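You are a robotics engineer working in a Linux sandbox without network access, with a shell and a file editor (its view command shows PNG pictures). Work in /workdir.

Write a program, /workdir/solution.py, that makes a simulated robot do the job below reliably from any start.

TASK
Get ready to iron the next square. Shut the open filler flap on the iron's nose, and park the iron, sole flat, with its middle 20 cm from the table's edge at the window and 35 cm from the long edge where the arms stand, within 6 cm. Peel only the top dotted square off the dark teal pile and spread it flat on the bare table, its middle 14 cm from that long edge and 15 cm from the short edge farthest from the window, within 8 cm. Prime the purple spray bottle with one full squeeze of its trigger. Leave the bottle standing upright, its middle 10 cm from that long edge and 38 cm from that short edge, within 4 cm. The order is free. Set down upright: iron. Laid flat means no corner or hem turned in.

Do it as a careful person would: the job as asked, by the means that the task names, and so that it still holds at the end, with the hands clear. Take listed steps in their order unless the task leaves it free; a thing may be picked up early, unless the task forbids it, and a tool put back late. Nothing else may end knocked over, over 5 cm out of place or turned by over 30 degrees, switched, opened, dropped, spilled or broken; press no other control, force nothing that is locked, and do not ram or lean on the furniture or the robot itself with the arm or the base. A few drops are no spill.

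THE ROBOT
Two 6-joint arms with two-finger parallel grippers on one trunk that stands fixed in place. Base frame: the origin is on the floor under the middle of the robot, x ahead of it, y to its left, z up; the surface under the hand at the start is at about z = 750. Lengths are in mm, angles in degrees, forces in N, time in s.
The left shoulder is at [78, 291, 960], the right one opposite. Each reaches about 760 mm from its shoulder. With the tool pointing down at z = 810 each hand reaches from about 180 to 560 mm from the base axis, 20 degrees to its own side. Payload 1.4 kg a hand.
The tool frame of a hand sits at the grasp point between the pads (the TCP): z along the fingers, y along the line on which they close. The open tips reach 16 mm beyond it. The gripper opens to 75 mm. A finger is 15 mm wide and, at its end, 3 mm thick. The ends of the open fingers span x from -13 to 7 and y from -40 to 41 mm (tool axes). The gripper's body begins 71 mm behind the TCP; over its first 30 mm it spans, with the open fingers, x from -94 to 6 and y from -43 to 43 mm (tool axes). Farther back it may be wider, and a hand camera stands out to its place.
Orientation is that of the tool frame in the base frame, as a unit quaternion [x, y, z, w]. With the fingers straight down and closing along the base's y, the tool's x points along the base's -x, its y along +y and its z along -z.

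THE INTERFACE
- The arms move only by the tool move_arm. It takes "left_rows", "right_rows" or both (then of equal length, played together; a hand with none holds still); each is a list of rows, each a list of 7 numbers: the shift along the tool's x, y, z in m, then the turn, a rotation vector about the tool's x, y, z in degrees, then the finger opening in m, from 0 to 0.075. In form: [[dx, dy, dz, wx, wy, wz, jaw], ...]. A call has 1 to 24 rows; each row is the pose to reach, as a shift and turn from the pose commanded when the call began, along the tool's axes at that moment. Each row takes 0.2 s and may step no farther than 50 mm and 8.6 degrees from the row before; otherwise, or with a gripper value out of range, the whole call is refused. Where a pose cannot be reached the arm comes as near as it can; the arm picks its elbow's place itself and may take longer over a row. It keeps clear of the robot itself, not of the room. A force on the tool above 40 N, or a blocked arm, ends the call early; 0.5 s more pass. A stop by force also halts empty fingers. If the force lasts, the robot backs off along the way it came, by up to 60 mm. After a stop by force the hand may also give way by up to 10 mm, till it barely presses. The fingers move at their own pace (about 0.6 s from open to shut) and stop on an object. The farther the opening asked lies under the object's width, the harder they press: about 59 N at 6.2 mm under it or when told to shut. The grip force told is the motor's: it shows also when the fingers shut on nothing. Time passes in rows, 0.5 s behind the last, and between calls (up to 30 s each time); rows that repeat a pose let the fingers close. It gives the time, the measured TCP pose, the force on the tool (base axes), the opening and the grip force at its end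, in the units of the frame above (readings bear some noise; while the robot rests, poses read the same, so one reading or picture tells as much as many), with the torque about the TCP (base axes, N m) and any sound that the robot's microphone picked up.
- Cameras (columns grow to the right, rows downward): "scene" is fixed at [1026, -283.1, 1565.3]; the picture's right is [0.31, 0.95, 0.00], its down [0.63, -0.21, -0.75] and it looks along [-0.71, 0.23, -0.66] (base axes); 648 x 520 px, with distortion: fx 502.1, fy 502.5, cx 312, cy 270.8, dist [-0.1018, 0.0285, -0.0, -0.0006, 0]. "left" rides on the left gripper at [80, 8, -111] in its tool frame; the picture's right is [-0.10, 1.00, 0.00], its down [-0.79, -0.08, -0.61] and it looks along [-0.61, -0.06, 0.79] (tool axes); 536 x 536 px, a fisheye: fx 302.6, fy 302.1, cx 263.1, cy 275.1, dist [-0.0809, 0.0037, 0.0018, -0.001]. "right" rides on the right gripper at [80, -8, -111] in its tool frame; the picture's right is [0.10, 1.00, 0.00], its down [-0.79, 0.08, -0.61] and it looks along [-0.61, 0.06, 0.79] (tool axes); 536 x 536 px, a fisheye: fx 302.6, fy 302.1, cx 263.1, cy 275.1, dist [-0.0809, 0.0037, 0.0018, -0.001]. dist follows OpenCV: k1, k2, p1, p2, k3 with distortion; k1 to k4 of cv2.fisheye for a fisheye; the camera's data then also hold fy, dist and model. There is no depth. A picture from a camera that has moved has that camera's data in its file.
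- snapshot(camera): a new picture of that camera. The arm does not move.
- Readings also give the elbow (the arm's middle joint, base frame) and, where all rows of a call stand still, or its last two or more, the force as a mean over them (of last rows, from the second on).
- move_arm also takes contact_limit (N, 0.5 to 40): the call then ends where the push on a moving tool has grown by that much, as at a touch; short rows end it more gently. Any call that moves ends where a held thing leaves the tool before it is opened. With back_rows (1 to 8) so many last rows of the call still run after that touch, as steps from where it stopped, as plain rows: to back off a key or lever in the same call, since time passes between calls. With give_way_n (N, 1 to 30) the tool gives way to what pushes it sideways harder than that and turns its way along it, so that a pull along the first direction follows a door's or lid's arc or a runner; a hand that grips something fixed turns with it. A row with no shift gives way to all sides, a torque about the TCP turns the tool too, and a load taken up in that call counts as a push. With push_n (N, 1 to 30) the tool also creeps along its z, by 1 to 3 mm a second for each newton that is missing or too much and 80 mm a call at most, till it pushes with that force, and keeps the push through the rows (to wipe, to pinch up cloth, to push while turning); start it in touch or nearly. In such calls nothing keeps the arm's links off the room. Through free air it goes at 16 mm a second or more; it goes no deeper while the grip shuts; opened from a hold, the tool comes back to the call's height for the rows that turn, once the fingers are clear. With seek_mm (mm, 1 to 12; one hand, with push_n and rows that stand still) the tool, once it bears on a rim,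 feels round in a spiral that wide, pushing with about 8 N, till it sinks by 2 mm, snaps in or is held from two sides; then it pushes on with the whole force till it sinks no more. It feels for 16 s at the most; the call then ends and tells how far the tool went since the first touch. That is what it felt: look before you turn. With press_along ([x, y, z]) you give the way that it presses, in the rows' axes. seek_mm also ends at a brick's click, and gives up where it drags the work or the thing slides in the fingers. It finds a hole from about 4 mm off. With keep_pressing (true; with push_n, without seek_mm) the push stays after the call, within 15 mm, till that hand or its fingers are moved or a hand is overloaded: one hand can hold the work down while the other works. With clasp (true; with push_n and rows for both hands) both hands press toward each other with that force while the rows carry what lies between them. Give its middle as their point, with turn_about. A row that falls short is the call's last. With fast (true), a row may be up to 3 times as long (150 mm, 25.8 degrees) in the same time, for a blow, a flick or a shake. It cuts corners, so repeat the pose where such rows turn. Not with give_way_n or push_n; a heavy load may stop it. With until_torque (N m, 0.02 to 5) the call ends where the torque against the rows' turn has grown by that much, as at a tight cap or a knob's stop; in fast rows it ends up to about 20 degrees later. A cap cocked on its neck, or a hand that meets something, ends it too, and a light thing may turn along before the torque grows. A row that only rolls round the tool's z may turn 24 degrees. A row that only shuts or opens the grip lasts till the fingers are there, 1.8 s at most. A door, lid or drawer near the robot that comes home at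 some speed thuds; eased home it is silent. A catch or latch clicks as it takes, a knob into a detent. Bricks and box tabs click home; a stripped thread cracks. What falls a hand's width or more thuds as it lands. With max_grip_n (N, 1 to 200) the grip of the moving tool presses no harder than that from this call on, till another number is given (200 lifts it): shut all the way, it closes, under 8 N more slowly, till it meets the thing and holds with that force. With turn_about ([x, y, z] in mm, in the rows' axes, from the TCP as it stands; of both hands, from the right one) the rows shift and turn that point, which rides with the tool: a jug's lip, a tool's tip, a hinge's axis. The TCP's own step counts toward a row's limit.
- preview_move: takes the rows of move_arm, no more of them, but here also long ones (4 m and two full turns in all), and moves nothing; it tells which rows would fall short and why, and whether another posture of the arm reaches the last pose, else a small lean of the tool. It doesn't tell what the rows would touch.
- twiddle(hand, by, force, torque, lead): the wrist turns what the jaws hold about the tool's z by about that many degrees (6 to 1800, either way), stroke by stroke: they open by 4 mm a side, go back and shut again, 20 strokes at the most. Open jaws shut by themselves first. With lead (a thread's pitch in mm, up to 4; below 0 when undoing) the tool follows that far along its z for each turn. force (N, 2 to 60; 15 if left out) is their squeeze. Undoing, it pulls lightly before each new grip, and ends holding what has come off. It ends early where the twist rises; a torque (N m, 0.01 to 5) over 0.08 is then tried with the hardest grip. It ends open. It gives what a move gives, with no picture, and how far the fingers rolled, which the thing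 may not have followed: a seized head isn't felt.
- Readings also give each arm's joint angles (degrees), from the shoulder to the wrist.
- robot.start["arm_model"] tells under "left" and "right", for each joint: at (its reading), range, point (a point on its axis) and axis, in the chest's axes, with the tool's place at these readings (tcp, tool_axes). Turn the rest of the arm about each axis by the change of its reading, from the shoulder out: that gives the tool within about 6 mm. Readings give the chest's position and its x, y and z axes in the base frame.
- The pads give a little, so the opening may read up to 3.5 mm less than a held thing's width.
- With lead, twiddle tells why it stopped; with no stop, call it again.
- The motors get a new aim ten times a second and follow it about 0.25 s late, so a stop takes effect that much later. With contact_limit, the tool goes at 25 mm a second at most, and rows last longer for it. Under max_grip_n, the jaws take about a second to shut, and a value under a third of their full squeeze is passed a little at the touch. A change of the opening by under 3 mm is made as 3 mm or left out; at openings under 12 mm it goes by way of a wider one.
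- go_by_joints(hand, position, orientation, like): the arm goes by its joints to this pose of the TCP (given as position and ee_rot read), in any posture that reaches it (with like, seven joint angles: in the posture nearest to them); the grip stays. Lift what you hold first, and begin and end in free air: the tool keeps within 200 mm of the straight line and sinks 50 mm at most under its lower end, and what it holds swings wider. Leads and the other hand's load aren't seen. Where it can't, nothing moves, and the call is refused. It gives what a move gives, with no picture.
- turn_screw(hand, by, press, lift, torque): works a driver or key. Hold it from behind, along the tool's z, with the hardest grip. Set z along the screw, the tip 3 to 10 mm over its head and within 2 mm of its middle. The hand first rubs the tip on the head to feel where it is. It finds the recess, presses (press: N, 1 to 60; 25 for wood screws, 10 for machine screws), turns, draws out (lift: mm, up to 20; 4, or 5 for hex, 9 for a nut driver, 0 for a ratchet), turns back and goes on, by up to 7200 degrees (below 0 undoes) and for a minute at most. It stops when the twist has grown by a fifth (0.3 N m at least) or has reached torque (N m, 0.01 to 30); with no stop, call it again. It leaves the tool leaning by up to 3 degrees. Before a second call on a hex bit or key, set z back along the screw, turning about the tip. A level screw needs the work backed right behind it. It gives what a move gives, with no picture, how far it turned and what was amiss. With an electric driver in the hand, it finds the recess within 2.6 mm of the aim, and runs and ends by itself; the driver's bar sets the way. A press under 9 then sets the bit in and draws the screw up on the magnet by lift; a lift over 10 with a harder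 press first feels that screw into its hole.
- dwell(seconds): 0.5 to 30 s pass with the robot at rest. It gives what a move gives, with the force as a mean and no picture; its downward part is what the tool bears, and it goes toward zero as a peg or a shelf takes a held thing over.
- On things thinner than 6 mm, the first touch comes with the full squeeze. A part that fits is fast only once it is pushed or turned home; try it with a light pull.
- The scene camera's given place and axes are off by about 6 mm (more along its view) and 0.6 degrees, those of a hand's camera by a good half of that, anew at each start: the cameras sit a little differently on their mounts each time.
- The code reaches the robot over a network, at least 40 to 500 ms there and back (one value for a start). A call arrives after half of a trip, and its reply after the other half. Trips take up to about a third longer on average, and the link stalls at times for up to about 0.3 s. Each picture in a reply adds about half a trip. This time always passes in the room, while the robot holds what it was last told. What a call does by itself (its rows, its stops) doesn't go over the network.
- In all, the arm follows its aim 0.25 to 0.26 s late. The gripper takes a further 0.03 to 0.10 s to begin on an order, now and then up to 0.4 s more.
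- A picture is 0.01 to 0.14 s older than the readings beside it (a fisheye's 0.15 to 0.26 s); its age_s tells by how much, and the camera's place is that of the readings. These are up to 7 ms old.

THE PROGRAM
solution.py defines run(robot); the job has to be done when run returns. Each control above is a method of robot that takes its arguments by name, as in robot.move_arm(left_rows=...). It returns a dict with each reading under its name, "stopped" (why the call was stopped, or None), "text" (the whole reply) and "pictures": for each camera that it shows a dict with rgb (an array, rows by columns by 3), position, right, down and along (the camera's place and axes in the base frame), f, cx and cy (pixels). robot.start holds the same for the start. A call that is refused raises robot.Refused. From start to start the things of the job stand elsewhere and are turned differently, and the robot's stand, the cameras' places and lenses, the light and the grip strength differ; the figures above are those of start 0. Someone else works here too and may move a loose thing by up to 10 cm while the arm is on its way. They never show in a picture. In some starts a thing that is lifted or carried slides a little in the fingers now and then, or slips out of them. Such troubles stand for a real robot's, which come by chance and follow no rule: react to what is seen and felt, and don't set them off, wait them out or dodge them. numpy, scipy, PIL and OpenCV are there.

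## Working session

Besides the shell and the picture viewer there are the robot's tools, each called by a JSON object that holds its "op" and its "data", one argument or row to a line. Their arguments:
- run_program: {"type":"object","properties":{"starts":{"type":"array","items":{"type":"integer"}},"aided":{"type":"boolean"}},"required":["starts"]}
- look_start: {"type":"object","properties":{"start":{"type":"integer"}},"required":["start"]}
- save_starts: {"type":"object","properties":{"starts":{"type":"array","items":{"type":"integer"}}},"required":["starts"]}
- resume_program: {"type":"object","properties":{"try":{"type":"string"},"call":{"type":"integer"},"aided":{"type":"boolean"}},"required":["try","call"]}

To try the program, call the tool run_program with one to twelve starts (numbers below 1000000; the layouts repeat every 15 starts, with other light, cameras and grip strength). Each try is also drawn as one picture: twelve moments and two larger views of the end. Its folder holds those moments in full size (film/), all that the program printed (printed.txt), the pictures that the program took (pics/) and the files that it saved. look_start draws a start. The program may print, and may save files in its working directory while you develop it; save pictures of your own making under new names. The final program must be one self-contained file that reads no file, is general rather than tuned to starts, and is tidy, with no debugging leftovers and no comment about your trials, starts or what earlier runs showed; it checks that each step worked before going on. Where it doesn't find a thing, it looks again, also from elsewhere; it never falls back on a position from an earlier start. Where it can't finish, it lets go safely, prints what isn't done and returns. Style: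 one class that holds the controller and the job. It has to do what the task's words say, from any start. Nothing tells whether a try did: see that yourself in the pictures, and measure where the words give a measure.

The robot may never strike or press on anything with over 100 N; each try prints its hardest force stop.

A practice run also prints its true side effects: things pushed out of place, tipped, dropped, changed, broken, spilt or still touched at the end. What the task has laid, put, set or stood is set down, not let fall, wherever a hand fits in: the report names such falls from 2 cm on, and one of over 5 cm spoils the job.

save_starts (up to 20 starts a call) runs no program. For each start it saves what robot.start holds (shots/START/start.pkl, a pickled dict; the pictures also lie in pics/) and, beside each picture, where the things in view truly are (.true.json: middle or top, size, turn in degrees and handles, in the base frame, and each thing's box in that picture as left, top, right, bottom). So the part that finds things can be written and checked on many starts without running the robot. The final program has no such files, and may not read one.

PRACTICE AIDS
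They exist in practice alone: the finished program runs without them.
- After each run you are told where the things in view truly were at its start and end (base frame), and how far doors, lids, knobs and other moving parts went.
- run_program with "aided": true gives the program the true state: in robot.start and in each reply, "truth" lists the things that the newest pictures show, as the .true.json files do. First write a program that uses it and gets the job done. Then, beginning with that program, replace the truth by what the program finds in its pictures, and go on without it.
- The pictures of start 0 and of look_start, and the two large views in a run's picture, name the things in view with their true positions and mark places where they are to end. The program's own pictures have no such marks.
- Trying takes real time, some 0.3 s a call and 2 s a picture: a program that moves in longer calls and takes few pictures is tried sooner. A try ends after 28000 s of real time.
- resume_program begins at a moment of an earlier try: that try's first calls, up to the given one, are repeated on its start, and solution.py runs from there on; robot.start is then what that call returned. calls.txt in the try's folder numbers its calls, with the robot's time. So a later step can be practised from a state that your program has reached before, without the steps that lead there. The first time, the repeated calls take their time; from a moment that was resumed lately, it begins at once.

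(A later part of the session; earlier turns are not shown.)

{"op": "run_program", "data": {
  "starts": [15,16,17,18,19,22,29,24],
  "aided": true
}}

```text
start 15: the program ran to its end; ended at 172 s after 112 calls; force stops 0; side effects: none; picture: runs/010_start15/film.png
truly, at the start (base frame, mm): iron filler flap middle [400.0, -195.0, 874.0], turned to 78.2 degrees (shut 0.0, open 100.0); iron middle [333.0, -212.0, 813.0], turned -165.0 degrees; white table top [687.0, -75.0, 750.0], turned -90.0 degrees; top dotted square middle [516.0, 157.0, 755.0], its own corners [[378.0, 244.0, 754.0], [410.0, 43.0, 755.0], [650.0, 68.0, 755.0], [629.0, 275.0, 753.0]], 100% lying open; table front corner top [290.0, 400.0, 750.0], turned -90.0 degrees; small spray bottle trigger middle [333.0, 38.0, 930.0], turned to -0.0 degrees (shut 0.0, open 20.0); small spray bottle middle [327.0, 68.0, 862.0], turned 102.0 degrees; iron steam button middle [339.0, -220.0, 868.0], slid to -0.0 (shut 0.0, open 5.0); iron spray button middle [334.0, -203.0, 868.0], slid to -0.0 (shut 0.0, open 5.0); iron heat dial middle [292.0, -223.0, 815.0], turned to 0.0 degrees (shut 0.0, open 270.0); iron steam knob middle [362.0, -205.0, 867.0], turned to 0.0 degrees (shut 0.0, open 90.0); pale napkin middle [330.0, -264.0, 754.0], its own corners [[209.0, -171.0, 754.0], [221.0, -378.0, 755.0], [451.0, -358.0, 754.0], [436.0, -151.0, 754.0]], 100% lying open; dotted square middle [516.0, 152.0, 752.0], its own corners [[380.0, 243.0, 751.0], [408.0, 29.0, 752.0], [648.0, 60.0, 751.0], [627.0, 274.0, 751.0]], 100% lying open; dotted square middle [517.0, 155.0, 754.0], its own corners [[380.0, 243.0, 753.0], [410.0, 39.0, 754.0], [651.0, 63.0, 754.0], [628.0, 274.0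, 752.0]], 100% lying open; dotted square middle [515.0, 163.0, 753.0], its own corners [[394.0, 265.0, 752.0], [413.0, 37.0, 754.0], [650.0, 62.0, 753.0], [603.0, 286.0, 752.0]], 100% lying open; dotted square middle [517.0, 153.0, 753.0], its own corners [[379.0, 245.0, 751.0], [410.0, 33.0, 753.0], [652.0, 59.0, 753.0], [628.0, 275.0, 751.0]], 100% lying open
truly, at the end (base frame, mm): iron filler flap middle [574.0, -493.0, 838.0], turned to -0.0 degrees (shut 0.0, open 100.0); iron middle [507.0, -494.0, 811.0], turned -179.0 degrees; white table top [687.0, -75.0, 750.0], turned -90.0 degrees; top dotted square middle [311.0, 411.0, 751.0], its own corners [[193.0, 515.0, 762.0], [186.0, 320.0, 751.0], [427.0, 300.0, 750.0], [440.0, 508.0, 750.0]], 100% lying open; table front corner top [290.0, 400.0, 750.0], turned -90.0 degrees; small spray bottle trigger middle [280.0, 161.0, 930.0], turned to -0.0 degrees (shut 0.0, open 20.0); small spray bottle middle [251.0, 171.0, 862.0], turned 160.0 degrees; iron spray button middle [510.0, -485.0, 867.0], slid to -0.0 (shut 0.0, open 5.0); iron steam button middle [510.0, -502.0, 867.0], slid to -0.0 (shut 0.0, open 5.0); iron heat dial middle [463.0, -494.0, 814.0], turned to 0.0 degrees (shut 0.0, open 270.0); iron steam knob middle [536.0, -494.0, 865.0], turned to 0.0 degrees (shut 0.0, open 90.0); pale napkin middle [330.0, -264.0, 755.0], its own corners [[209.0, -170.0, 754.0], [221.0, -378.0, 755.0], [451.0, -358.0, 754.0], [436.0, -151.0, 754.0]], 100% lying open; striped blanket middle [547.0, -356.0, 752.0], its own corners [[187.0, 0.0, 752.0], [220.0, -719.0, 746.0], [901.0, -711.0, 752.0], [884.0, 7.0, 752.0]], 100% lying open; dotted square middle [514.0, 166.0, 751.0], its own corners [[390.0, 268.0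, 750.0], [416.0, 34.0, 751.0], [652.0, 70.0, 751.0], [597.0, 294.0, 750.0]], 100% lying open; dotted square middle [513.0, 163.0, 754.0], its own corners [[391.0, 264.0, 752.0], [413.0, 36.0, 754.0], [650.0, 65.0, 753.0], [599.0, 288.0, 752.0]], 100% lying open; dotted square middle [513.0, 162.0, 752.0], its own corners [[390.0, 264.0, 751.0], [417.0, 30.0, 752.0], [653.0, 64.0, 752.0], [594.0, 291.0, 751.0]], 100% lying open
truly, parts that move: iron filler flap turns from 0 (shut) to 100 (open) degrees: 78.2 at the start, -0 to 78.2 on the way, -0 at the end; small spray bottle trigger turns from 0 (shut) to 20 (open) degrees: -0 at the start, -0 to 20 on the way, -0 at the end; iron steam button slides from 0 (shut) to 5 (open) mm: -0 at the start, -0 to -0 on the way, -0 at the end; iron spray button slides from 0 (shut) to 5 (open) mm: -0 at the start, -0 to -0 on the way, -0 at the end; iron heat dial turns from 0 (shut) to 270 (open) degrees: 0 at the start, 0 to 0 on the way, 0 at the end; iron steam knob turns from 0 (shut) to 90 (open) degrees: 0 at the start, 0 to 0 on the way, 0 at the end

start 16: the program ran to its end; ended at 178 s after 115 calls; force stops 0; side effects: none; picture: runs/010_start16/film.png
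truly, at the start (base frame, mm): iron filler flap middle [428.0, -153.0, 875.0], turned to 78.7 degrees (shut 0.0, open 100.0); iron middle [370.0, -188.0, 813.0], turned -149.0 degrees; white table top [788.0, 25.0, 750.0], turned -90.0 degrees; top dotted square middle [616.0, 257.0, 755.0], its own corners [[478.0, 344.0, 754.0], [510.0, 143.0, 755.0], [750.0, 168.0, 755.0], [729.0, 375.0, 753.0]], 100% lying open; table front corner top [390.0, 500.0, 750.0], turned -90.0 degrees; small spray bottle trigger middle [376.0, 206.0, 930.0], turned to -0.0 degrees (shut 0.0, open 20.0); small spray bottle middle [407.0, 211.0, 862.0], turned 9.0 degrees; iron steam button middle [376.0, -194.0, 868.0], slid to -0.0 (shut 0.0, open 5.0); iron heat dial middle [333.0, -211.0, 814.0], turned to 0.0 degrees (shut 0.0, open 270.0); iron spray button middle [367.0, -179.0, 868.0], slid to -0.0 (shut 0.0, open 5.0); iron steam knob middle [394.0, -173.0, 867.0], turned to 0.0 degrees (shut 0.0, open 90.0); pale napkin middle [431.0, -177.0, 754.0], its own corners [[302.0, -97.0, 755.0], [337.0, -300.0, 756.0], [558.0, -262.0, 754.0], [529.0, -54.0, 754.0]], 100% lying open; dotted square middle [615.0, 263.0, 753.0], its own corners [[494.0, 365.0, 752.0], [513.0, 137.0, 754.0], [750.0, 162.0, 753.0], [703.0, 386.0, 752.0]], 100% lying open; dotted square middle [616.0, 252.0, 752.0], its own corners [[480.0, 343.0, 751.0], [508.0, 129.0, 752.0], [748.0, 160.0, 751.0], [727.0, 374.0, 751.0]], 100% lying open; dotted square middle [617.0, 255.0, 754.0], its own corners [[481.0, 343.0, 753.0], [510.0, 139.0, 754.0], [751.0, 163.0, 754.0], [728.0, 374.0, 752.0]], 100% lying open; dotted square middle [615.0, 262.0, 752.0], its own corners [[494.0, 366.0, 751.0], [517.0, 131.0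, 752.0], [753.0, 162.0, 752.0], [698.0, 389.0, 751.0]], 100% lying open
truly, at the end (base frame, mm): iron filler flap middle [656.0, -397.0, 838.0], turned to -0.0 degrees (shut 0.0, open 100.0); iron middle [589.0, -396.0, 811.0], turned 179.0 degrees; white table top [788.0, 25.0, 750.0], turned -90.0 degrees; top dotted square middle [406.0, 498.0, 751.0], its own corners [[283.0, 588.0, 754.0], [288.0, 398.0, 751.0], [528.0, 395.0, 750.0], [529.0, 603.0, 750.0]], 100% lying open; table front corner top [390.0, 500.0, 750.0], turned -90.0 degrees; small spray bottle trigger middle [309.0, 270.0, 930.0], turned to -0.0 degrees (shut 0.0, open 20.0); small spray bottle middle [339.0, 271.0, 862.0], turned 1.0 degrees; iron heat dial middle [546.0, -395.0, 814.0], turned to 0.0 degrees (shut 0.0, open 270.0); iron steam button middle [592.0, -404.0, 867.0], slid to -0.0 (shut 0.0, open 5.0); iron spray button middle [592.0, -387.0, 867.0], slid to -0.0 (shut 0.0, open 5.0); iron steam knob middle [619.0, -396.0, 865.0], turned to 0.0 degrees (shut 0.0, open 90.0); pale napkin middle [431.0, -177.0, 755.0], its own corners [[302.0, -96.0, 755.0], [336.0, -300.0, 755.0], [558.0, -262.0, 754.0], [529.0, -54.0, 754.0]], 100% lying open; dotted square middle [615.0, 263.0, 754.0], its own corners [[494.0, 365.0, 752.0], [513.0, 137.0, 754.0], [750.0, 162.0, 753.0], [703.0, 386.0, 752.0]], 100% lying open; dotted square middle [615.0, 266.0, 751.0], its own corners [[493.0, 369.0, 750.0], [516.0, 135.0, 751.0], [752.0, 167.0, 751.0], [700.0, 392.0, 750.0]], 100% lying open; dotted square middle [615.0, 262.0, 752.0], its own corners [[493.0, 365.0, 751.0], [517.0, 131.0, 752.0], [753.0, 162.0, 752.0], [697.0, 389.0, 751.0]], 100% lying open; dotted square middle [616.0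, 255.0, 754.0], its own corners [[481.0, 343.0, 753.0], [509.0, 141.0, 755.0], [750.0, 164.0, 754.0], [726.0, 375.0, 755.0]], 100% lying open
truly, parts that move: iron filler flap turns from 0 (shut) to 100 (open) degrees: 78.7 at the start, -0 to 78.7 on the way, -0 at the end; small spray bottle trigger turns from 0 (shut) to 20 (open) degrees: -0 at the start, -0 to 20 on the way, -0 at the end; iron steam button slides from 0 (shut) to 5 (open) mm: -0 at the start, -0 to -0 on the way, -0 at the end; iron heat dial turns from 0 (shut) to 270 (open) degrees: 0 at the start, 0 to 0 on the way, 0 at the end; iron spray button slides from 0 (shut) to 5 (open) mm: -0 at the start, -0 to -0 on the way, -0 at the end; iron steam knob turns from 0 (shut) to 90 (open) degrees: 0 at the start, 0 to 0 on the way, 0 at the end

start 17: the program ran to its end; ended at 203 s after 119 calls; force stops 0; side effects: none; picture: runs/010_start17/film.png
truly, at the start (base frame, mm): iron filler flap middle [363.0, -265.0, 874.0], turned to 78.3 degrees (shut 0.0, open 100.0); iron middle [325.0, -322.0, 812.0], turned -124.0 degrees; white table top [737.0, -25.0, 750.0], turned -90.0 degrees; top dotted square middle [566.0, 207.0, 755.0], its own corners [[428.0, 294.0, 754.0], [460.0, 93.0, 755.0], [700.0, 118.0, 755.0], [679.0, 325.0, 753.0]], 100% lying open; table front corner top [340.0, 450.0, 750.0], turned -90.0 degrees; small spray bottle trigger middle [224.0, 161.0, 930.0], turned to -0.0 degrees (shut 0.0, open 20.0); small spray bottle middle [246.0, 140.0, 862.0], turned -44.0 degrees; iron steam knob middle [342.0, -297.0, 866.0], turned to 0.0 degrees (shut 0.0, open 90.0); iron spray button middle [320.0, -315.0, 868.0], slid to -0.0 (shut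 0.0, open 5.0); iron steam button middle [334.0, -324.0, 868.0], slid to -0.0 (shut 0.0, open 5.0); pale napkin middle [380.0, -214.0, 754.0], its own corners [[261.0, -115.0, 754.0], [269.0, -325.0, 753.0], [498.0, -313.0, 754.0], [492.0, -103.0, 754.0]], 100% lying open; iron heat dial middle [301.0, -358.0, 814.0], turned to 0.0 degrees (shut 0.0, open 270.0); dotted square middle [566.0, 202.0, 752.0], its own corners [[430.0, 293.0, 751.0], [458.0, 79.0, 752.0], [698.0, 110.0, 751.0], [677.0, 324.0, 751.0]], 100% lying open; dotted square middle [567.0, 205.0, 754.0], its own corners [[430.0, 293.0, 753.0], [460.0, 89.0, 754.0], [701.0, 113.0, 754.0], [678.0, 324.0, 752.0]], 100% lying open; dotted square middle [565.0, 213.0, 753.0], its own corners [[444.0, 315.0, 752.0], [463.0, 87.0, 754.0], [700.0, 112.0, 753.0], [653.0, 336.0, 752.0]], 100% lying open; dotted square middle [567.0, 203.0, 753.0], its own corners [[429.0, 295.0, 751.0], [461.0, 83.0, 753.0], [702.0, 109.0, 753.0], [678.0, 325.0, 751.0]], 100% lying open
truly, at the end (base frame, mm): iron filler flap middle [611.0, -445.0, 838.0], turned to -0.0 degrees (shut 0.0, open 100.0); iron middle [543.0, -444.0, 811.0], turned 179.0 degrees; white table top [737.0, -25.0, 750.0], turned -90.0 degrees; top dotted square middle [357.0, 453.0, 751.0], its own corners [[241.0, 556.0, 756.0], [229.0, 366.0, 751.0], [469.0, 339.0, 750.0], [489.0, 546.0, 750.0]], 100% lying open; table front corner top [340.0, 450.0, 750.0], turned -90.0 degrees; small spray bottle trigger middle [260.0, 227.0, 930.0], turned to -0.0 degrees (shut 0.0, open 20.0); small spray bottle middle [290.0, 225.0, 862.0], turned -3.0 degrees; iron steam button middle [546.0, -453.0, 867.0], slid to -0.0 (shut 0.0, open 5.0); iron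 spray button middle [547.0, -436.0, 867.0], slid to -0.0 (shut 0.0, open 5.0); iron heat dial middle [500.0, -443.0, 814.0], turned to 0.0 degrees (shut 0.0, open 270.0); iron steam knob middle [573.0, -444.0, 865.0], turned to 0.0 degrees (shut 0.0, open 90.0); pale napkin middle [380.0, -214.0, 755.0], its own corners [[261.0, -115.0, 754.0], [270.0, -325.0, 755.0], [499.0, -313.0, 754.0], [492.0, -103.0, 754.0]], 100% lying open; striped blanket middle [598.0, -305.0, 752.0], its own corners [[238.0, 52.0, 752.0], [308.0, -659.0, 751.0], [951.0, -661.0, 752.0], [936.0, 57.0, 752.0]], 100% lying open; dotted square middle [565.0, 212.0, 754.0], its own corners [[443.0, 314.0, 752.0], [464.0, 86.0, 754.0], [700.0, 113.0, 753.0], [652.0, 336.0, 752.0]], 100% lying open; dotted square middle [565.0, 216.0, 751.0], its own corners [[442.0, 318.0, 750.0], [466.0, 84.0, 751.0], [702.0, 117.0, 751.0], [649.0, 342.0, 750.0]], 100% lying open; dotted square middle [565.0, 212.0, 752.0], its own corners [[442.0, 314.0, 751.0], [467.0, 81.0, 752.0], [703.0, 112.0, 752.0], [646.0, 339.0, 751.0]], 100% lying open
truly, parts that move: iron filler flap turns from 0 (shut) to 100 (open) degrees: 78.3 at the start, -0 to 78.3 on the way, -0 at the end; small spray bottle trigger turns from 0 (shut) to 20 (open) degrees: -0 at the start, -0 to 20 on the way, -0 at the end; iron steam knob turns from 0 (shut) to 90 (open) degrees: 0 at the start, 0 to 0 on the way, 0 at the end; iron spray button slides from 0 (shut) to 5 (open) mm: -0 at the start, -0 to -0 on the way, -0 at the end; iron steam button slides from 0 (shut) to 5 (open) mm: -0 at the start, -0 to -0 on the way, -0 at the end; iron heat dial turns from 0 (shut) to 270 (open) degrees: 0 at the start, 0 to 0 on the way, 0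 at the end

start 18: the program ran to its end; ended at 178 s after 121 calls; force stops 0; side effects: none; picture: runs/010_start18/film.png
truly, at the start (base frame, mm): iron filler flap middle [507.0, -235.0, 875.0], turned to 78.2 degrees (shut 0.0, open 100.0); iron middle [465.0, -289.0, 812.0], turned -128.0 degrees; white table top [787.0, -25.0, 750.0], turned -90.0 degrees; top dotted square middle [616.0, 207.0, 755.0], its own corners [[478.0, 294.0, 754.0], [510.0, 93.0, 755.0], [750.0, 118.0, 755.0], [729.0, 325.0, 753.0]], 100% lying open; table front corner top [390.0, 450.0, 750.0], turned -90.0 degrees; small spray bottle trigger middle [285.0, 157.0, 930.0], turned to -0.0 degrees (shut 0.0, open 20.0); small spray bottle middle [307.0, 136.0, 862.0], turned -43.0 degrees; iron heat dial middle [439.0, -323.0, 814.0], turned to 0.0 degrees (shut 0.0, open 270.0); iron spray button middle [461.0, -282.0, 868.0], slid to -0.0 (shut 0.0, open 5.0); iron steam button middle [474.0, -292.0, 868.0], slid to -0.0 (shut 0.0, open 5.0); iron steam knob middle [484.0, -266.0, 867.0], turned to 0.0 degrees (shut 0.0, open 90.0); pale napkin middle [430.0, -214.0, 754.0], its own corners [[312.0, -114.0, 754.0], [318.0, -324.0, 755.0], [548.0, -314.0, 754.0], [542.0, -105.0, 754.0]], 100% lying open; dotted square middle [615.0, 213.0, 753.0], its own corners [[494.0, 315.0, 752.0], [513.0, 87.0, 754.0], [750.0, 112.0, 753.0], [703.0, 336.0, 752.0]], 100% lying open; dotted square middle [616.0, 202.0, 752.0], its own corners [[480.0, 293.0, 751.0], [508.0, 79.0, 752.0], [748.0, 110.0, 751.0], [727.0, 324.0, 751.0]], 100% lying open; dotted square middle [617.0, 205.0, 754.0], its own corners [[480.0, 293.0, 753.0], [510.0, 89.0, 754.0], [751.0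, 113.0, 754.0], [728.0, 324.0, 752.0]], 100% lying open; dotted square middle [615.0, 212.0, 752.0], its own corners [[494.0, 316.0, 751.0], [517.0, 81.0, 752.0], [753.0, 112.0, 752.0], [698.0, 339.0, 751.0]], 100% lying open
truly, at the end (base frame, mm): iron filler flap middle [660.0, -443.0, 838.0], turned to -0.0 degrees (shut 0.0, open 100.0); iron middle [592.0, -443.0, 811.0], turned -180.0 degrees; white table top [787.0, -25.0, 750.0], turned -90.0 degrees; top dotted square middle [394.0, 457.0, 752.0], its own corners [[282.0, 561.0, 750.0], [264.0, 384.0, 751.0], [500.0, 336.0, 750.0], [525.0, 543.0, 750.0]], 96% lying open; table front corner top [390.0, 450.0, 750.0], turned -90.0 degrees; small spray bottle trigger middle [315.0, 224.0, 930.0], turned to -0.0 degrees (shut 0.0, open 20.0); small spray bottle middle [346.0, 222.0, 862.0], turned -4.0 degrees; iron heat dial middle [549.0, -444.0, 814.0], turned to 0.0 degrees (shut 0.0, open 270.0); iron steam button middle [595.0, -452.0, 867.0], slid to -0.0 (shut 0.0, open 5.0); iron spray button middle [595.0, -435.0, 867.0], slid to -0.0 (shut 0.0, open 5.0); iron steam knob middle [622.0, -443.0, 865.0], turned to 0.0 degrees (shut 0.0, open 90.0); pale napkin middle [430.0, -214.0, 755.0], its own corners [[312.0, -114.0, 754.0], [318.0, -324.0, 755.0], [548.0, -314.0, 754.0], [542.0, -105.0, 754.0]], 100% lying open; dotted square middle [615.0, 213.0, 754.0], its own corners [[493.0, 314.0, 752.0], [513.0, 87.0, 754.0], [750.0, 113.0, 753.0], [702.0, 337.0, 752.0]], 100% lying open; dotted square middle [615.0, 216.0, 751.0], its own corners [[492.0, 319.0, 750.0], [516.0, 84.0, 751.0], [752.0, 118.0, 751.0], [700.0, 342.0, 750.0]], 100% lying open; dotted square middle [615.0, 212.0, 752.0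], its own corners [[493.0, 315.0, 751.0], [517.0, 81.0, 752.0], [753.0, 112.0, 752.0], [697.0, 339.0, 751.0]], 100% lying open
truly, parts that move: iron filler flap turns from 0 (shut) to 100 (open) degrees: 78.2 at the start, -0 to 78.2 on the way, -0 at the end; small spray bottle trigger turns from 0 (shut) to 20 (open) degrees: -0 at the start, -0 to 20 on the way, -0 at the end; iron heat dial turns from 0 (shut) to 270 (open) degrees: 0 at the start, 0 to 0 on the way, 0 at the end; iron spray button slides from 0 (shut) to 5 (open) mm: -0 at the start, -0 to -0 on the way, -0 at the end; iron steam button slides from 0 (shut) to 5 (open) mm: -0 at the start, -0 to -0 on the way, -0 at the end; iron steam knob turns from 0 (shut) to 90 (open) degrees: 0 at the start, 0 to 0 on the way, 0 at the end

start 19: the program ran to its end; ended at 164 s after 113 calls; force stops 0; side effects: none; picture: runs/010_start19/film.png
truly, at the start (base frame, mm): iron filler flap middle [398.0, -135.0, 874.0], turned to 78.6 degrees (shut 0.0, open 100.0); iron middle [391.0, -203.0, 813.0], turned -96.0 degrees; white table top [737.0, -75.0, 750.0], turned -90.0 degrees; top dotted square middle [566.0, 157.0, 755.0], its own corners [[428.0, 244.0, 754.0], [460.0, 43.0, 755.0], [700.0, 68.0, 755.0], [679.0, 275.0, 753.0]], 100% lying open; table front corner top [340.0, 400.0, 750.0], turned -90.0 degrees; small spray bottle trigger middle [308.0, 58.0, 930.0], turned to -0.0 degrees (shut 0.0, open 20.0); small spray bottle middle [336.0, 70.0, 862.0], turned 22.0 degrees; iron heat dial middle [386.0, -246.0, 815.0], turned to 0.0 degrees (shut 0.0, open 270.0); iron spray button middle [383.0, -199.0, 868.0], slid to -0.0 (shut 0.0, open 5.0);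 iron steam button middle [400.0, -201.0, 868.0], slid to -0.0 (shut 0.0, open 5.0); iron steam knob middle [394.0, -174.0, 866.0], turned to 0.0 degrees (shut 0.0, open 90.0); pale napkin middle [395.0, -264.0, 755.0], its own corners [[272.0, -185.0, 754.0], [314.0, -375.0, 755.0], [509.0, -360.0, 754.0], [498.0, -151.0, 755.0]], 91% lying open; dotted square middle [565.0, 163.0, 753.0], its own corners [[444.0, 265.0, 752.0], [463.0, 37.0, 754.0], [700.0, 62.0, 753.0], [653.0, 286.0, 752.0]], 100% lying open; dotted square middle [567.0, 155.0, 754.0], its own corners [[430.0, 243.0, 753.0], [460.0, 39.0, 754.0], [701.0, 63.0, 754.0], [678.0, 274.0, 752.0]], 100% lying open; dotted square middle [566.0, 152.0, 752.0], its own corners [[430.0, 243.0, 751.0], [458.0, 29.0, 752.0], [698.0, 60.0, 751.0], [677.0, 274.0, 751.0]], 100% lying open; dotted square middle [565.0, 162.0, 752.0], its own corners [[444.0, 266.0, 751.0], [467.0, 31.0, 752.0], [703.0, 62.0, 752.0], [648.0, 289.0, 751.0]], 100% lying open
truly, at the end (base frame, mm): iron filler flap middle [605.0, -498.0, 838.0], turned to -0.0 degrees (shut 0.0, open 100.0); iron middle [538.0, -497.0, 811.0], turned 179.0 degrees; white table top [737.0, -75.0, 750.0], turned -90.0 degrees; top dotted square middle [365.0, 416.0, 751.0], its own corners [[244.0, 511.0, 763.0], [245.0, 320.0, 751.0], [484.0, 308.0, 750.0], [492.0, 517.0, 750.0]], 100% lying open; table front corner top [340.0, 400.0, 750.0], turned -90.0 degrees; small spray bottle trigger middle [263.0, 178.0, 930.0], turned to -0.0 degrees (shut 0.0, open 20.0); small spray bottle middle [293.0, 176.0, 862.0], turned -3.0 degrees; iron spray button middle [541.0, -489.0, 867.0], slid to -0.0 (shut 0.0, open 5.0); iron steam button middle [541.0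, -506.0, 867.0], slid to -0.0 (shut 0.0, open 5.0); iron heat dial middle [495.0, -497.0, 814.0], turned to 0.0 degrees (shut 0.0, open 270.0); iron steam knob middle [568.0, -497.0, 865.0], turned to 0.0 degrees (shut 0.0, open 90.0); pale napkin middle [394.0, -264.0, 755.0], its own corners [[271.0, -180.0, 754.0], [311.0, -377.0, 755.0], [509.0, -360.0, 754.0], [499.0, -151.0, 755.0]], 93% lying open; striped blanket middle [598.0, -355.0, 752.0], its own corners [[239.0, 1.0, 752.0], [268.0, -717.0, 749.0], [951.0, -711.0, 752.0], [936.0, 7.0, 752.0]], 100% lying open; dotted square middle [564.0, 166.0, 751.0], its own corners [[440.0, 267.0, 750.0], [466.0, 33.0, 751.0], [702.0, 69.0, 751.0], [647.0, 293.0, 750.0]], 100% lying open; dotted square middle [564.0, 162.0, 754.0], its own corners [[441.0, 262.0, 752.0], [464.0, 36.0, 754.0], [700.0, 64.0, 753.0], [650.0, 287.0, 752.0]], 100% lying open; dotted square middle [564.0, 162.0, 752.0], its own corners [[440.0, 263.0, 751.0], [467.0, 30.0, 752.0], [703.0, 63.0, 752.0], [644.0, 290.0, 751.0]], 100% lying open
truly, parts that move: iron filler flap turns from 0 (shut) to 100 (open) degrees: 78.6 at the start, -0 to 78.6 on the way, -0 at the end; small spray bottle trigger turns from 0 (shut) to 20 (open) degrees: -0 at the start, -0 to 20 on the way, -0 at the end; iron heat dial turns from 0 (shut) to 270 (open) degrees: 0 at the start, 0 to 0 on the way, 0 at the end; iron spray button slides from 0 (shut) to 5 (open) mm: -0 at the start, -0 to -0 on the way, -0 at the end; iron steam button slides from 0 (shut) to 5 (open) mm: -0 at the start, -0 to -0 on the way, -0 at the end; iron steam knob turns from 0 (shut) to 90 (open) degrees: 0 at the start, 0 to 0 on the way, 0 at the end

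start 22: the program ran to its end; ended at 298 s after 212 calls; force stops 1, the hardest at 40 N; side effects: none; picture: runs/010_start22/film.png
truly, at the start (base frame, mm): iron filler flap middle [411.0, -132.0, 874.0], turned to 78.5 degrees (shut 0.0, open 100.0); iron middle [349.0, -161.0, 813.0], turned -155.0 degrees; white table top [687.0, -25.0, 750.0], turned -90.0 degrees; top dotted square middle [516.0, 207.0, 755.0], its own corners [[378.0, 294.0, 754.0], [410.0, 93.0, 755.0], [650.0, 118.0, 755.0], [629.0, 325.0, 753.0]], 100% lying open; table front corner top [290.0, 450.0, 750.0], turned -90.0 degrees; small spray bottle trigger middle [270.0, 125.0, 930.0], turned to -0.0 degrees (shut 0.0, open 20.0); small spray bottle middle [301.0, 121.0, 862.0], turned -7.0 degrees; iron steam button middle [355.0, -167.0, 868.0], slid to -0.0 (shut 0.0, open 5.0); iron heat dial middle [310.0, -180.0, 815.0], turned to 0.0 degrees (shut 0.0, open 270.0); iron spray button middle [348.0, -152.0, 868.0], slid to -0.0 (shut 0.0, open 5.0); iron steam knob middle [376.0, -148.0, 867.0], turned to 0.0 degrees (shut 0.0, open 90.0); pale napkin middle [330.0, -213.0, 754.0], its own corners [[212.0, -115.0, 754.0], [218.0, -322.0, 755.0], [449.0, -312.0, 754.0], [441.0, -103.0, 754.0]], 100% lying open; dotted square middle [515.0, 213.0, 753.0], its own corners [[394.0, 315.0, 752.0], [413.0, 87.0, 754.0], [650.0, 112.0, 753.0], [603.0, 336.0, 752.0]], 100% lying open; dotted square middle [517.0, 205.0, 754.0], its own corners [[380.0, 293.0, 753.0], [410.0, 89.0, 754.0], [651.0, 113.0, 754.0], [628.0, 324.0, 752.0]], 100% lying open; dotted square middle [516.0, 202.0, 752.0], its own corners [[380.0, 293.0, 751.0], [408.0, 79.0, 752.0],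 [648.0, 110.0, 751.0], [627.0, 324.0, 751.0]], 100% lying open; dotted square middle [515.0, 212.0, 752.0], its own corners [[394.0, 316.0, 751.0], [417.0, 81.0, 752.0], [653.0, 112.0, 752.0], [598.0, 339.0, 751.0]], 100% lying open
truly, at the end (base frame, mm): iron filler flap middle [557.0, -453.0, 838.0], turned to -0.0 degrees (shut 0.0, open 100.0); iron middle [489.0, -453.0, 811.0], turned 180.0 degrees; white table top [687.0, -25.0, 750.0], turned -90.0 degrees; top dotted square middle [315.0, 460.0, 751.0], its own corners [[194.0, 555.0, 757.0], [193.0, 366.0, 751.0], [433.0, 352.0, 750.0], [443.0, 560.0, 750.0]], 100% lying open; table front corner top [290.0, 450.0, 750.0], turned -90.0 degrees; small spray bottle trigger middle [219.0, 228.0, 930.0], turned to -0.0 degrees (shut 0.0, open 20.0); small spray bottle middle [249.0, 224.0, 862.0], turned -8.0 degrees; iron steam button middle [492.0, -461.0, 867.0], slid to -0.0 (shut 0.0, open 5.0); iron spray button middle [492.0, -444.0, 867.0], slid to -0.0 (shut 0.0, open 5.0); iron heat dial middle [446.0, -453.0, 814.0], turned to 0.0 degrees (shut 0.0, open 270.0); iron steam knob middle [519.0, -453.0, 865.0], turned to 0.0 degrees (shut 0.0, open 90.0); pale napkin middle [330.0, -216.0, 755.0], its own corners [[211.0, -118.0, 754.0], [218.0, -327.0, 755.0], [449.0, -314.0, 754.0], [440.0, -105.0, 754.0]], 100% lying open; striped blanket middle [547.0, -307.0, 752.0], its own corners [[187.0, 49.0, 752.0], [228.0, -670.0, 746.0], [901.0, -661.0, 752.0], [884.0, 57.0, 752.0]], 100% lying open; dotted square middle [514.0, 213.0, 754.0], its own corners [[393.0, 315.0, 752.0], [413.0, 87.0, 754.0], [650.0, 113.0, 753.0], [602.0, 337.0, 752.0]], 100% lying open; dotted square middle [515.0, 216.0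, 751.0], its own corners [[392.0, 319.0, 750.0], [415.0, 85.0, 751.0], [652.0, 118.0, 751.0], [599.0, 343.0, 750.0]], 100% lying open; dotted square middle [514.0, 212.0, 752.0], its own corners [[392.0, 315.0, 751.0], [417.0, 81.0, 752.0], [653.0, 113.0, 752.0], [596.0, 340.0, 751.0]], 100% lying open
truly, parts that move: iron filler flap turns from 0 (shut) to 100 (open) degrees: 78.5 at the start, -0 to 78.5 on the way, -0 at the end; small spray bottle trigger turns from 0 (shut) to 20 (open) degrees: -0 at the start, -0 to 20 on the way, -0 at the end; iron steam button slides from 0 (shut) to 5 (open) mm: -0 at the start, -0 to -0 on the way, -0 at the end; iron heat dial turns from 0 (shut) to 270 (open) degrees: 0 at the start, 0 to 0 on the way, 0 at the end; iron spray button slides from 0 (shut) to 5 (open) mm: -0 at the start, -0 to -0 on the way, -0 at the end; iron steam knob turns from 0 (shut) to 90 (open) degrees: 0 at the start, 0 to 0 on the way, 0 at the end
prime_bottle: the bottle does not stay put

start 29: the program ran to its end; ended at 195 s after 138 calls; force stops 0; side effects: none; picture: runs/010_start29/film.png
truly, at the start (base frame, mm): iron filler flap middle [452.0, -150.0, 874.0], turned to 78.5 degrees (shut 0.0, open 100.0); iron middle [433.0, -215.0, 813.0], turned -106.0 degrees; white table top [737.0, -25.0, 750.0], turned -90.0 degrees; top dotted square middle [566.0, 207.0, 755.0], its own corners [[428.0, 294.0, 754.0], [460.0, 93.0, 755.0], [700.0, 118.0, 755.0], [679.0, 325.0, 753.0]], 100% lying open; table front corner top [340.0, 450.0, 750.0], turned -90.0 degrees; small spray bottle trigger middle [226.0, 120.0, 930.0], turned to -0.0 degrees (shut 0.0, open 20.0); small spray bottle middle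 [257.0, 118.0, 862.0], turned -4.0 degrees; iron heat dial middle [421.0, -257.0, 815.0], turned to 0.0 degrees (shut 0.0, open 270.0); iron spray button middle [426.0, -210.0, 868.0], slid to -0.0 (shut 0.0, open 5.0); iron steam button middle [442.0, -215.0, 868.0], slid to -0.0 (shut 0.0, open 5.0); iron steam knob middle [441.0, -187.0, 867.0], turned to 0.0 degrees (shut 0.0, open 90.0); pale napkin middle [379.0, -210.0, 755.0], its own corners [[261.0, -115.0, 754.0], [272.0, -324.0, 755.0], [502.0, -303.0, 754.0], [479.0, -96.0, 754.0]], 100% lying open; dotted square middle [565.0, 213.0, 753.0], its own corners [[444.0, 315.0, 752.0], [463.0, 87.0, 754.0], [700.0, 112.0, 753.0], [653.0, 336.0, 752.0]], 100% lying open; dotted square middle [566.0, 202.0, 752.0], its own corners [[430.0, 293.0, 751.0], [458.0, 79.0, 752.0], [698.0, 110.0, 751.0], [677.0, 324.0, 751.0]], 100% lying open; dotted square middle [567.0, 205.0, 754.0], its own corners [[430.0, 293.0, 753.0], [460.0, 89.0, 754.0], [701.0, 113.0, 754.0], [678.0, 324.0, 752.0]], 100% lying open; dotted square middle [565.0, 212.0, 752.0], its own corners [[444.0, 316.0, 751.0], [467.0, 81.0, 752.0], [703.0, 112.0, 752.0], [648.0, 339.0, 751.0]], 100% lying open
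truly, at the end (base frame, mm): iron filler flap middle [612.0, -449.0, 838.0], turned to -0.0 degrees (shut 0.0, open 100.0); iron middle [544.0, -449.0, 811.0], turned 180.0 degrees; white table top [737.0, -25.0, 750.0], turned -90.0 degrees; top dotted square middle [347.0, 450.0, 751.0], its own corners [[249.0, 570.0, 760.0], [206.0, 387.0, 751.0], [437.0, 317.0, 750.0], [493.0, 518.0, 750.0]], 100% lying open; table front corner top [340.0, 450.0, 750.0], turned -90.0 degrees; small spray bottle trigger middle [261.0, 223.0, 930.0], turned to -0.0 degrees (shut 0.0, open 20.0); small spray bottle middle [291.0, 222.0, 862.0], turned -3.0 degrees; iron steam button middle [548.0, -458.0, 867.0], slid to -0.0 (shut 0.0, open 5.0); iron spray button middle [548.0, -441.0, 867.0], slid to -0.0 (shut 0.0, open 5.0); iron heat dial middle [501.0, -449.0, 814.0], turned to 0.0 degrees (shut 0.0, open 270.0); iron steam knob middle [574.0, -449.0, 865.0], turned to 0.0 degrees (shut 0.0, open 90.0); pale napkin middle [379.0, -210.0, 755.0], its own corners [[260.0, -115.0, 754.0], [272.0, -324.0, 755.0], [502.0, -304.0, 754.0], [480.0, -96.0, 754.0]], 100% lying open; striped blanket middle [597.0, -305.0, 752.0], its own corners [[238.0, 53.0, 752.0], [258.0, -669.0, 750.0], [951.0, -661.0, 752.0], [936.0, 57.0, 752.0]], 100% lying open; dotted square middle [560.0, 208.0, 755.0], its own corners [[426.0, 291.0, 760.0], [455.0, 93.0, 755.0], [696.0, 121.0, 755.0], [662.0, 331.0, 755.0]], 99% lying open; dotted square middle [562.0, 212.0, 754.0], its own corners [[439.0, 310.0, 752.0], [464.0, 84.0, 754.0], [700.0, 115.0, 753.0], [647.0, 338.0, 752.0]], 100% lying open; dotted square middle [563.0, 215.0, 751.0], its own corners [[437.0, 315.0, 750.0], [467.0, 81.0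, 751.0], [702.0, 120.0, 751.0], [644.0, 344.0, 750.0]], 100% lying open
truly, parts that move: iron filler flap turns from 0 (shut) to 100 (open) degrees: 78.5 at the start, -0 to 78.5 on the way, -0 at the end; small spray bottle trigger turns from 0 (shut) to 20 (open) degrees: -0 at the start, -0 to 20 on the way, -0 at the end; iron heat dial turns from 0 (shut) to 270 (open) degrees: 0 at the start, 0 to 0 on the way, 0 at the end; iron spray button slides from 0 (shut) to 5 (open) mm: -0 at the start, -0 to -0 on the way, -0 at the end; iron steam button slides from 0 (shut) to 5 (open) mm: -0 at the start, -0 to -0 on the way, -0 at the end; iron steam knob turns from 0 (shut) to 90 (open) degrees: 0 at the start, 0 to 0 on the way, 0 at the end

start 24: the program ran to its end; ended at 169 s after 122 calls; force stops 0; side effects: none; picture: runs/010_start24/film.png
truly, at the start (base frame, mm): iron filler flap middle [464.0, -151.0, 875.0], turned to 78.2 degrees (shut 0.0, open 100.0); iron middle [437.0, -213.0, 813.0], turned -114.0 degrees; white table top [738.0, 25.0, 750.0], turned -90.0 degrees; top dotted square middle [566.0, 258.0, 755.0], its own corners [[428.0, 344.0, 754.0], [460.0, 143.0, 755.0], [700.0, 168.0, 755.0], [679.0, 375.0, 753.0]], 100% lying open; table front corner top [340.0, 500.0, 750.0], turned -90.0 degrees; small spray bottle trigger middle [219.0, 182.0, 930.0], turned to -0.0 degrees (shut 0.0, open 20.0); small spray bottle middle [243.0, 200.0, 862.0], turned 36.0 degrees; iron spray button middle [430.0, -207.0, 868.0], slid to -0.0 (shut 0.0, open 5.0); iron steam button middle [446.0, -214.0, 868.0], slid to -0.0 (shut 0.0, open 5.0); iron heat dial middle [419.0, -253.0, 814.0], turned to 0.0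 degrees (shut 0.0, open 270.0); iron steam knob middle [449.0, -186.0, 867.0], turned to 0.0 degrees (shut 0.0, open 90.0); pale napkin middle [381.0, -165.0, 754.0], its own corners [[264.0, -65.0, 754.0], [268.0, -275.0, 755.0], [496.0, -265.0, 754.0], [494.0, -56.0, 754.0]], 100% lying open; dotted square middle [566.0, 252.0, 752.0], its own corners [[429.0, 343.0, 751.0], [458.0, 129.0, 752.0], [698.0, 160.0, 751.0], [677.0, 374.0, 751.0]], 100% lying open; dotted square middle [567.0, 255.0, 754.0], its own corners [[430.0, 343.0, 753.0], [460.0, 139.0, 754.0], [701.0, 163.0, 754.0], [678.0, 374.0, 752.0]], 100% lying open; dotted square middle [565.0, 263.0, 753.0], its own corners [[444.0, 365.0, 752.0], [463.0, 137.0, 754.0], [700.0, 162.0, 753.0], [653.0, 386.0, 752.0]], 100% lying open; dotted square middle [567.0, 253.0, 753.0], its own corners [[429.0, 345.0, 751.0], [460.0, 133.0, 753.0], [702.0, 160.0, 753.0], [678.0, 375.0, 751.0]], 100% lying open
truly, at the end (base frame, mm): iron filler flap middle [605.0, -393.0, 838.0], turned to -0.0 degrees (shut 0.0, open 100.0); iron middle [537.0, -392.0, 811.0], turned 179.0 degrees; white table top [738.0, 25.0, 750.0], turned -90.0 degrees; top dotted square middle [355.0, 509.0, 751.0], its own corners [[241.0, 611.0, 768.0], [228.0, 421.0, 751.0], [468.0, 394.0, 750.0], [487.0, 602.0, 750.0]], 100% lying open; table front corner top [340.0, 500.0, 750.0], turned -90.0 degrees; small spray bottle trigger middle [258.0, 278.0, 930.0], turned to -0.0 degrees (shut 0.0, open 20.0); small spray bottle middle [289.0, 277.0, 862.0], turned -2.0 degrees; iron steam button middle [540.0, -400.0, 867.0], slid to -0.0 (shut 0.0, open 5.0); iron spray button middle [541.0, -383.0, 867.0], slid to -0.0 (shut 0.0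, open 5.0); iron heat dial middle [494.0, -391.0, 814.0], turned to 0.0 degrees (shut 0.0, open 270.0); iron steam knob middle [567.0, -392.0, 865.0], turned to 0.0 degrees (shut 0.0, open 90.0); dotted square middle [564.0, 263.0, 754.0], its own corners [[442.0, 363.0, 752.0], [463.0, 136.0, 754.0], [700.0, 164.0, 753.0], [650.0, 387.0, 752.0]], 100% lying open; dotted square middle [564.0, 266.0, 751.0], its own corners [[440.0, 368.0, 750.0], [466.0, 134.0, 751.0], [702.0, 169.0, 751.0], [648.0, 393.0, 750.0]], 100% lying open; dotted square middle [564.0, 262.0, 752.0], its own corners [[441.0, 364.0, 751.0], [467.0, 131.0, 752.0], [703.0, 163.0, 752.0], [645.0, 390.0, 751.0]], 100% lying open; dotted square middle [566.0, 255.0, 754.0], its own corners [[428.0, 340.0, 753.0], [460.0, 138.0, 754.0], [700.0, 166.0, 754.0], [674.0, 376.0, 755.0]], 100% lying open; dotted square middle [566.0, 253.0, 753.0], its own corners [[427.0, 343.0, 751.0], [461.0, 132.0, 753.0], [702.0, 161.0, 753.0], [675.0, 376.0, 751.0]], 100% lying open
truly, parts that move: iron filler flap turns from 0 (shut) to 100 (open) degrees: 78.2 at the start, -0 to 78.2 on the way, -0 at the end; small spray bottle trigger turns from 0 (shut) to 20 (open) degrees: -0 at the start, -0 to 20 on the way, -0 at the end; iron spray button slides from 0 (shut) to 5 (open) mm: -0 at the start, -0 to -0 on the way, -0 at the end; iron steam button slides from 0 (shut) to 5 (open) mm: -0 at the start, -0 to -0 on the way, -0 at the end; iron heat dial turns from 0 (shut) to 270 (open) degrees: 0 at the start, 0 to 0 on the way, 0 at the end; iron steam knob turns from 0 (shut) to 90 (open) degrees: 0 at the start, 0 to 0 on the way, 0 at the end
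```

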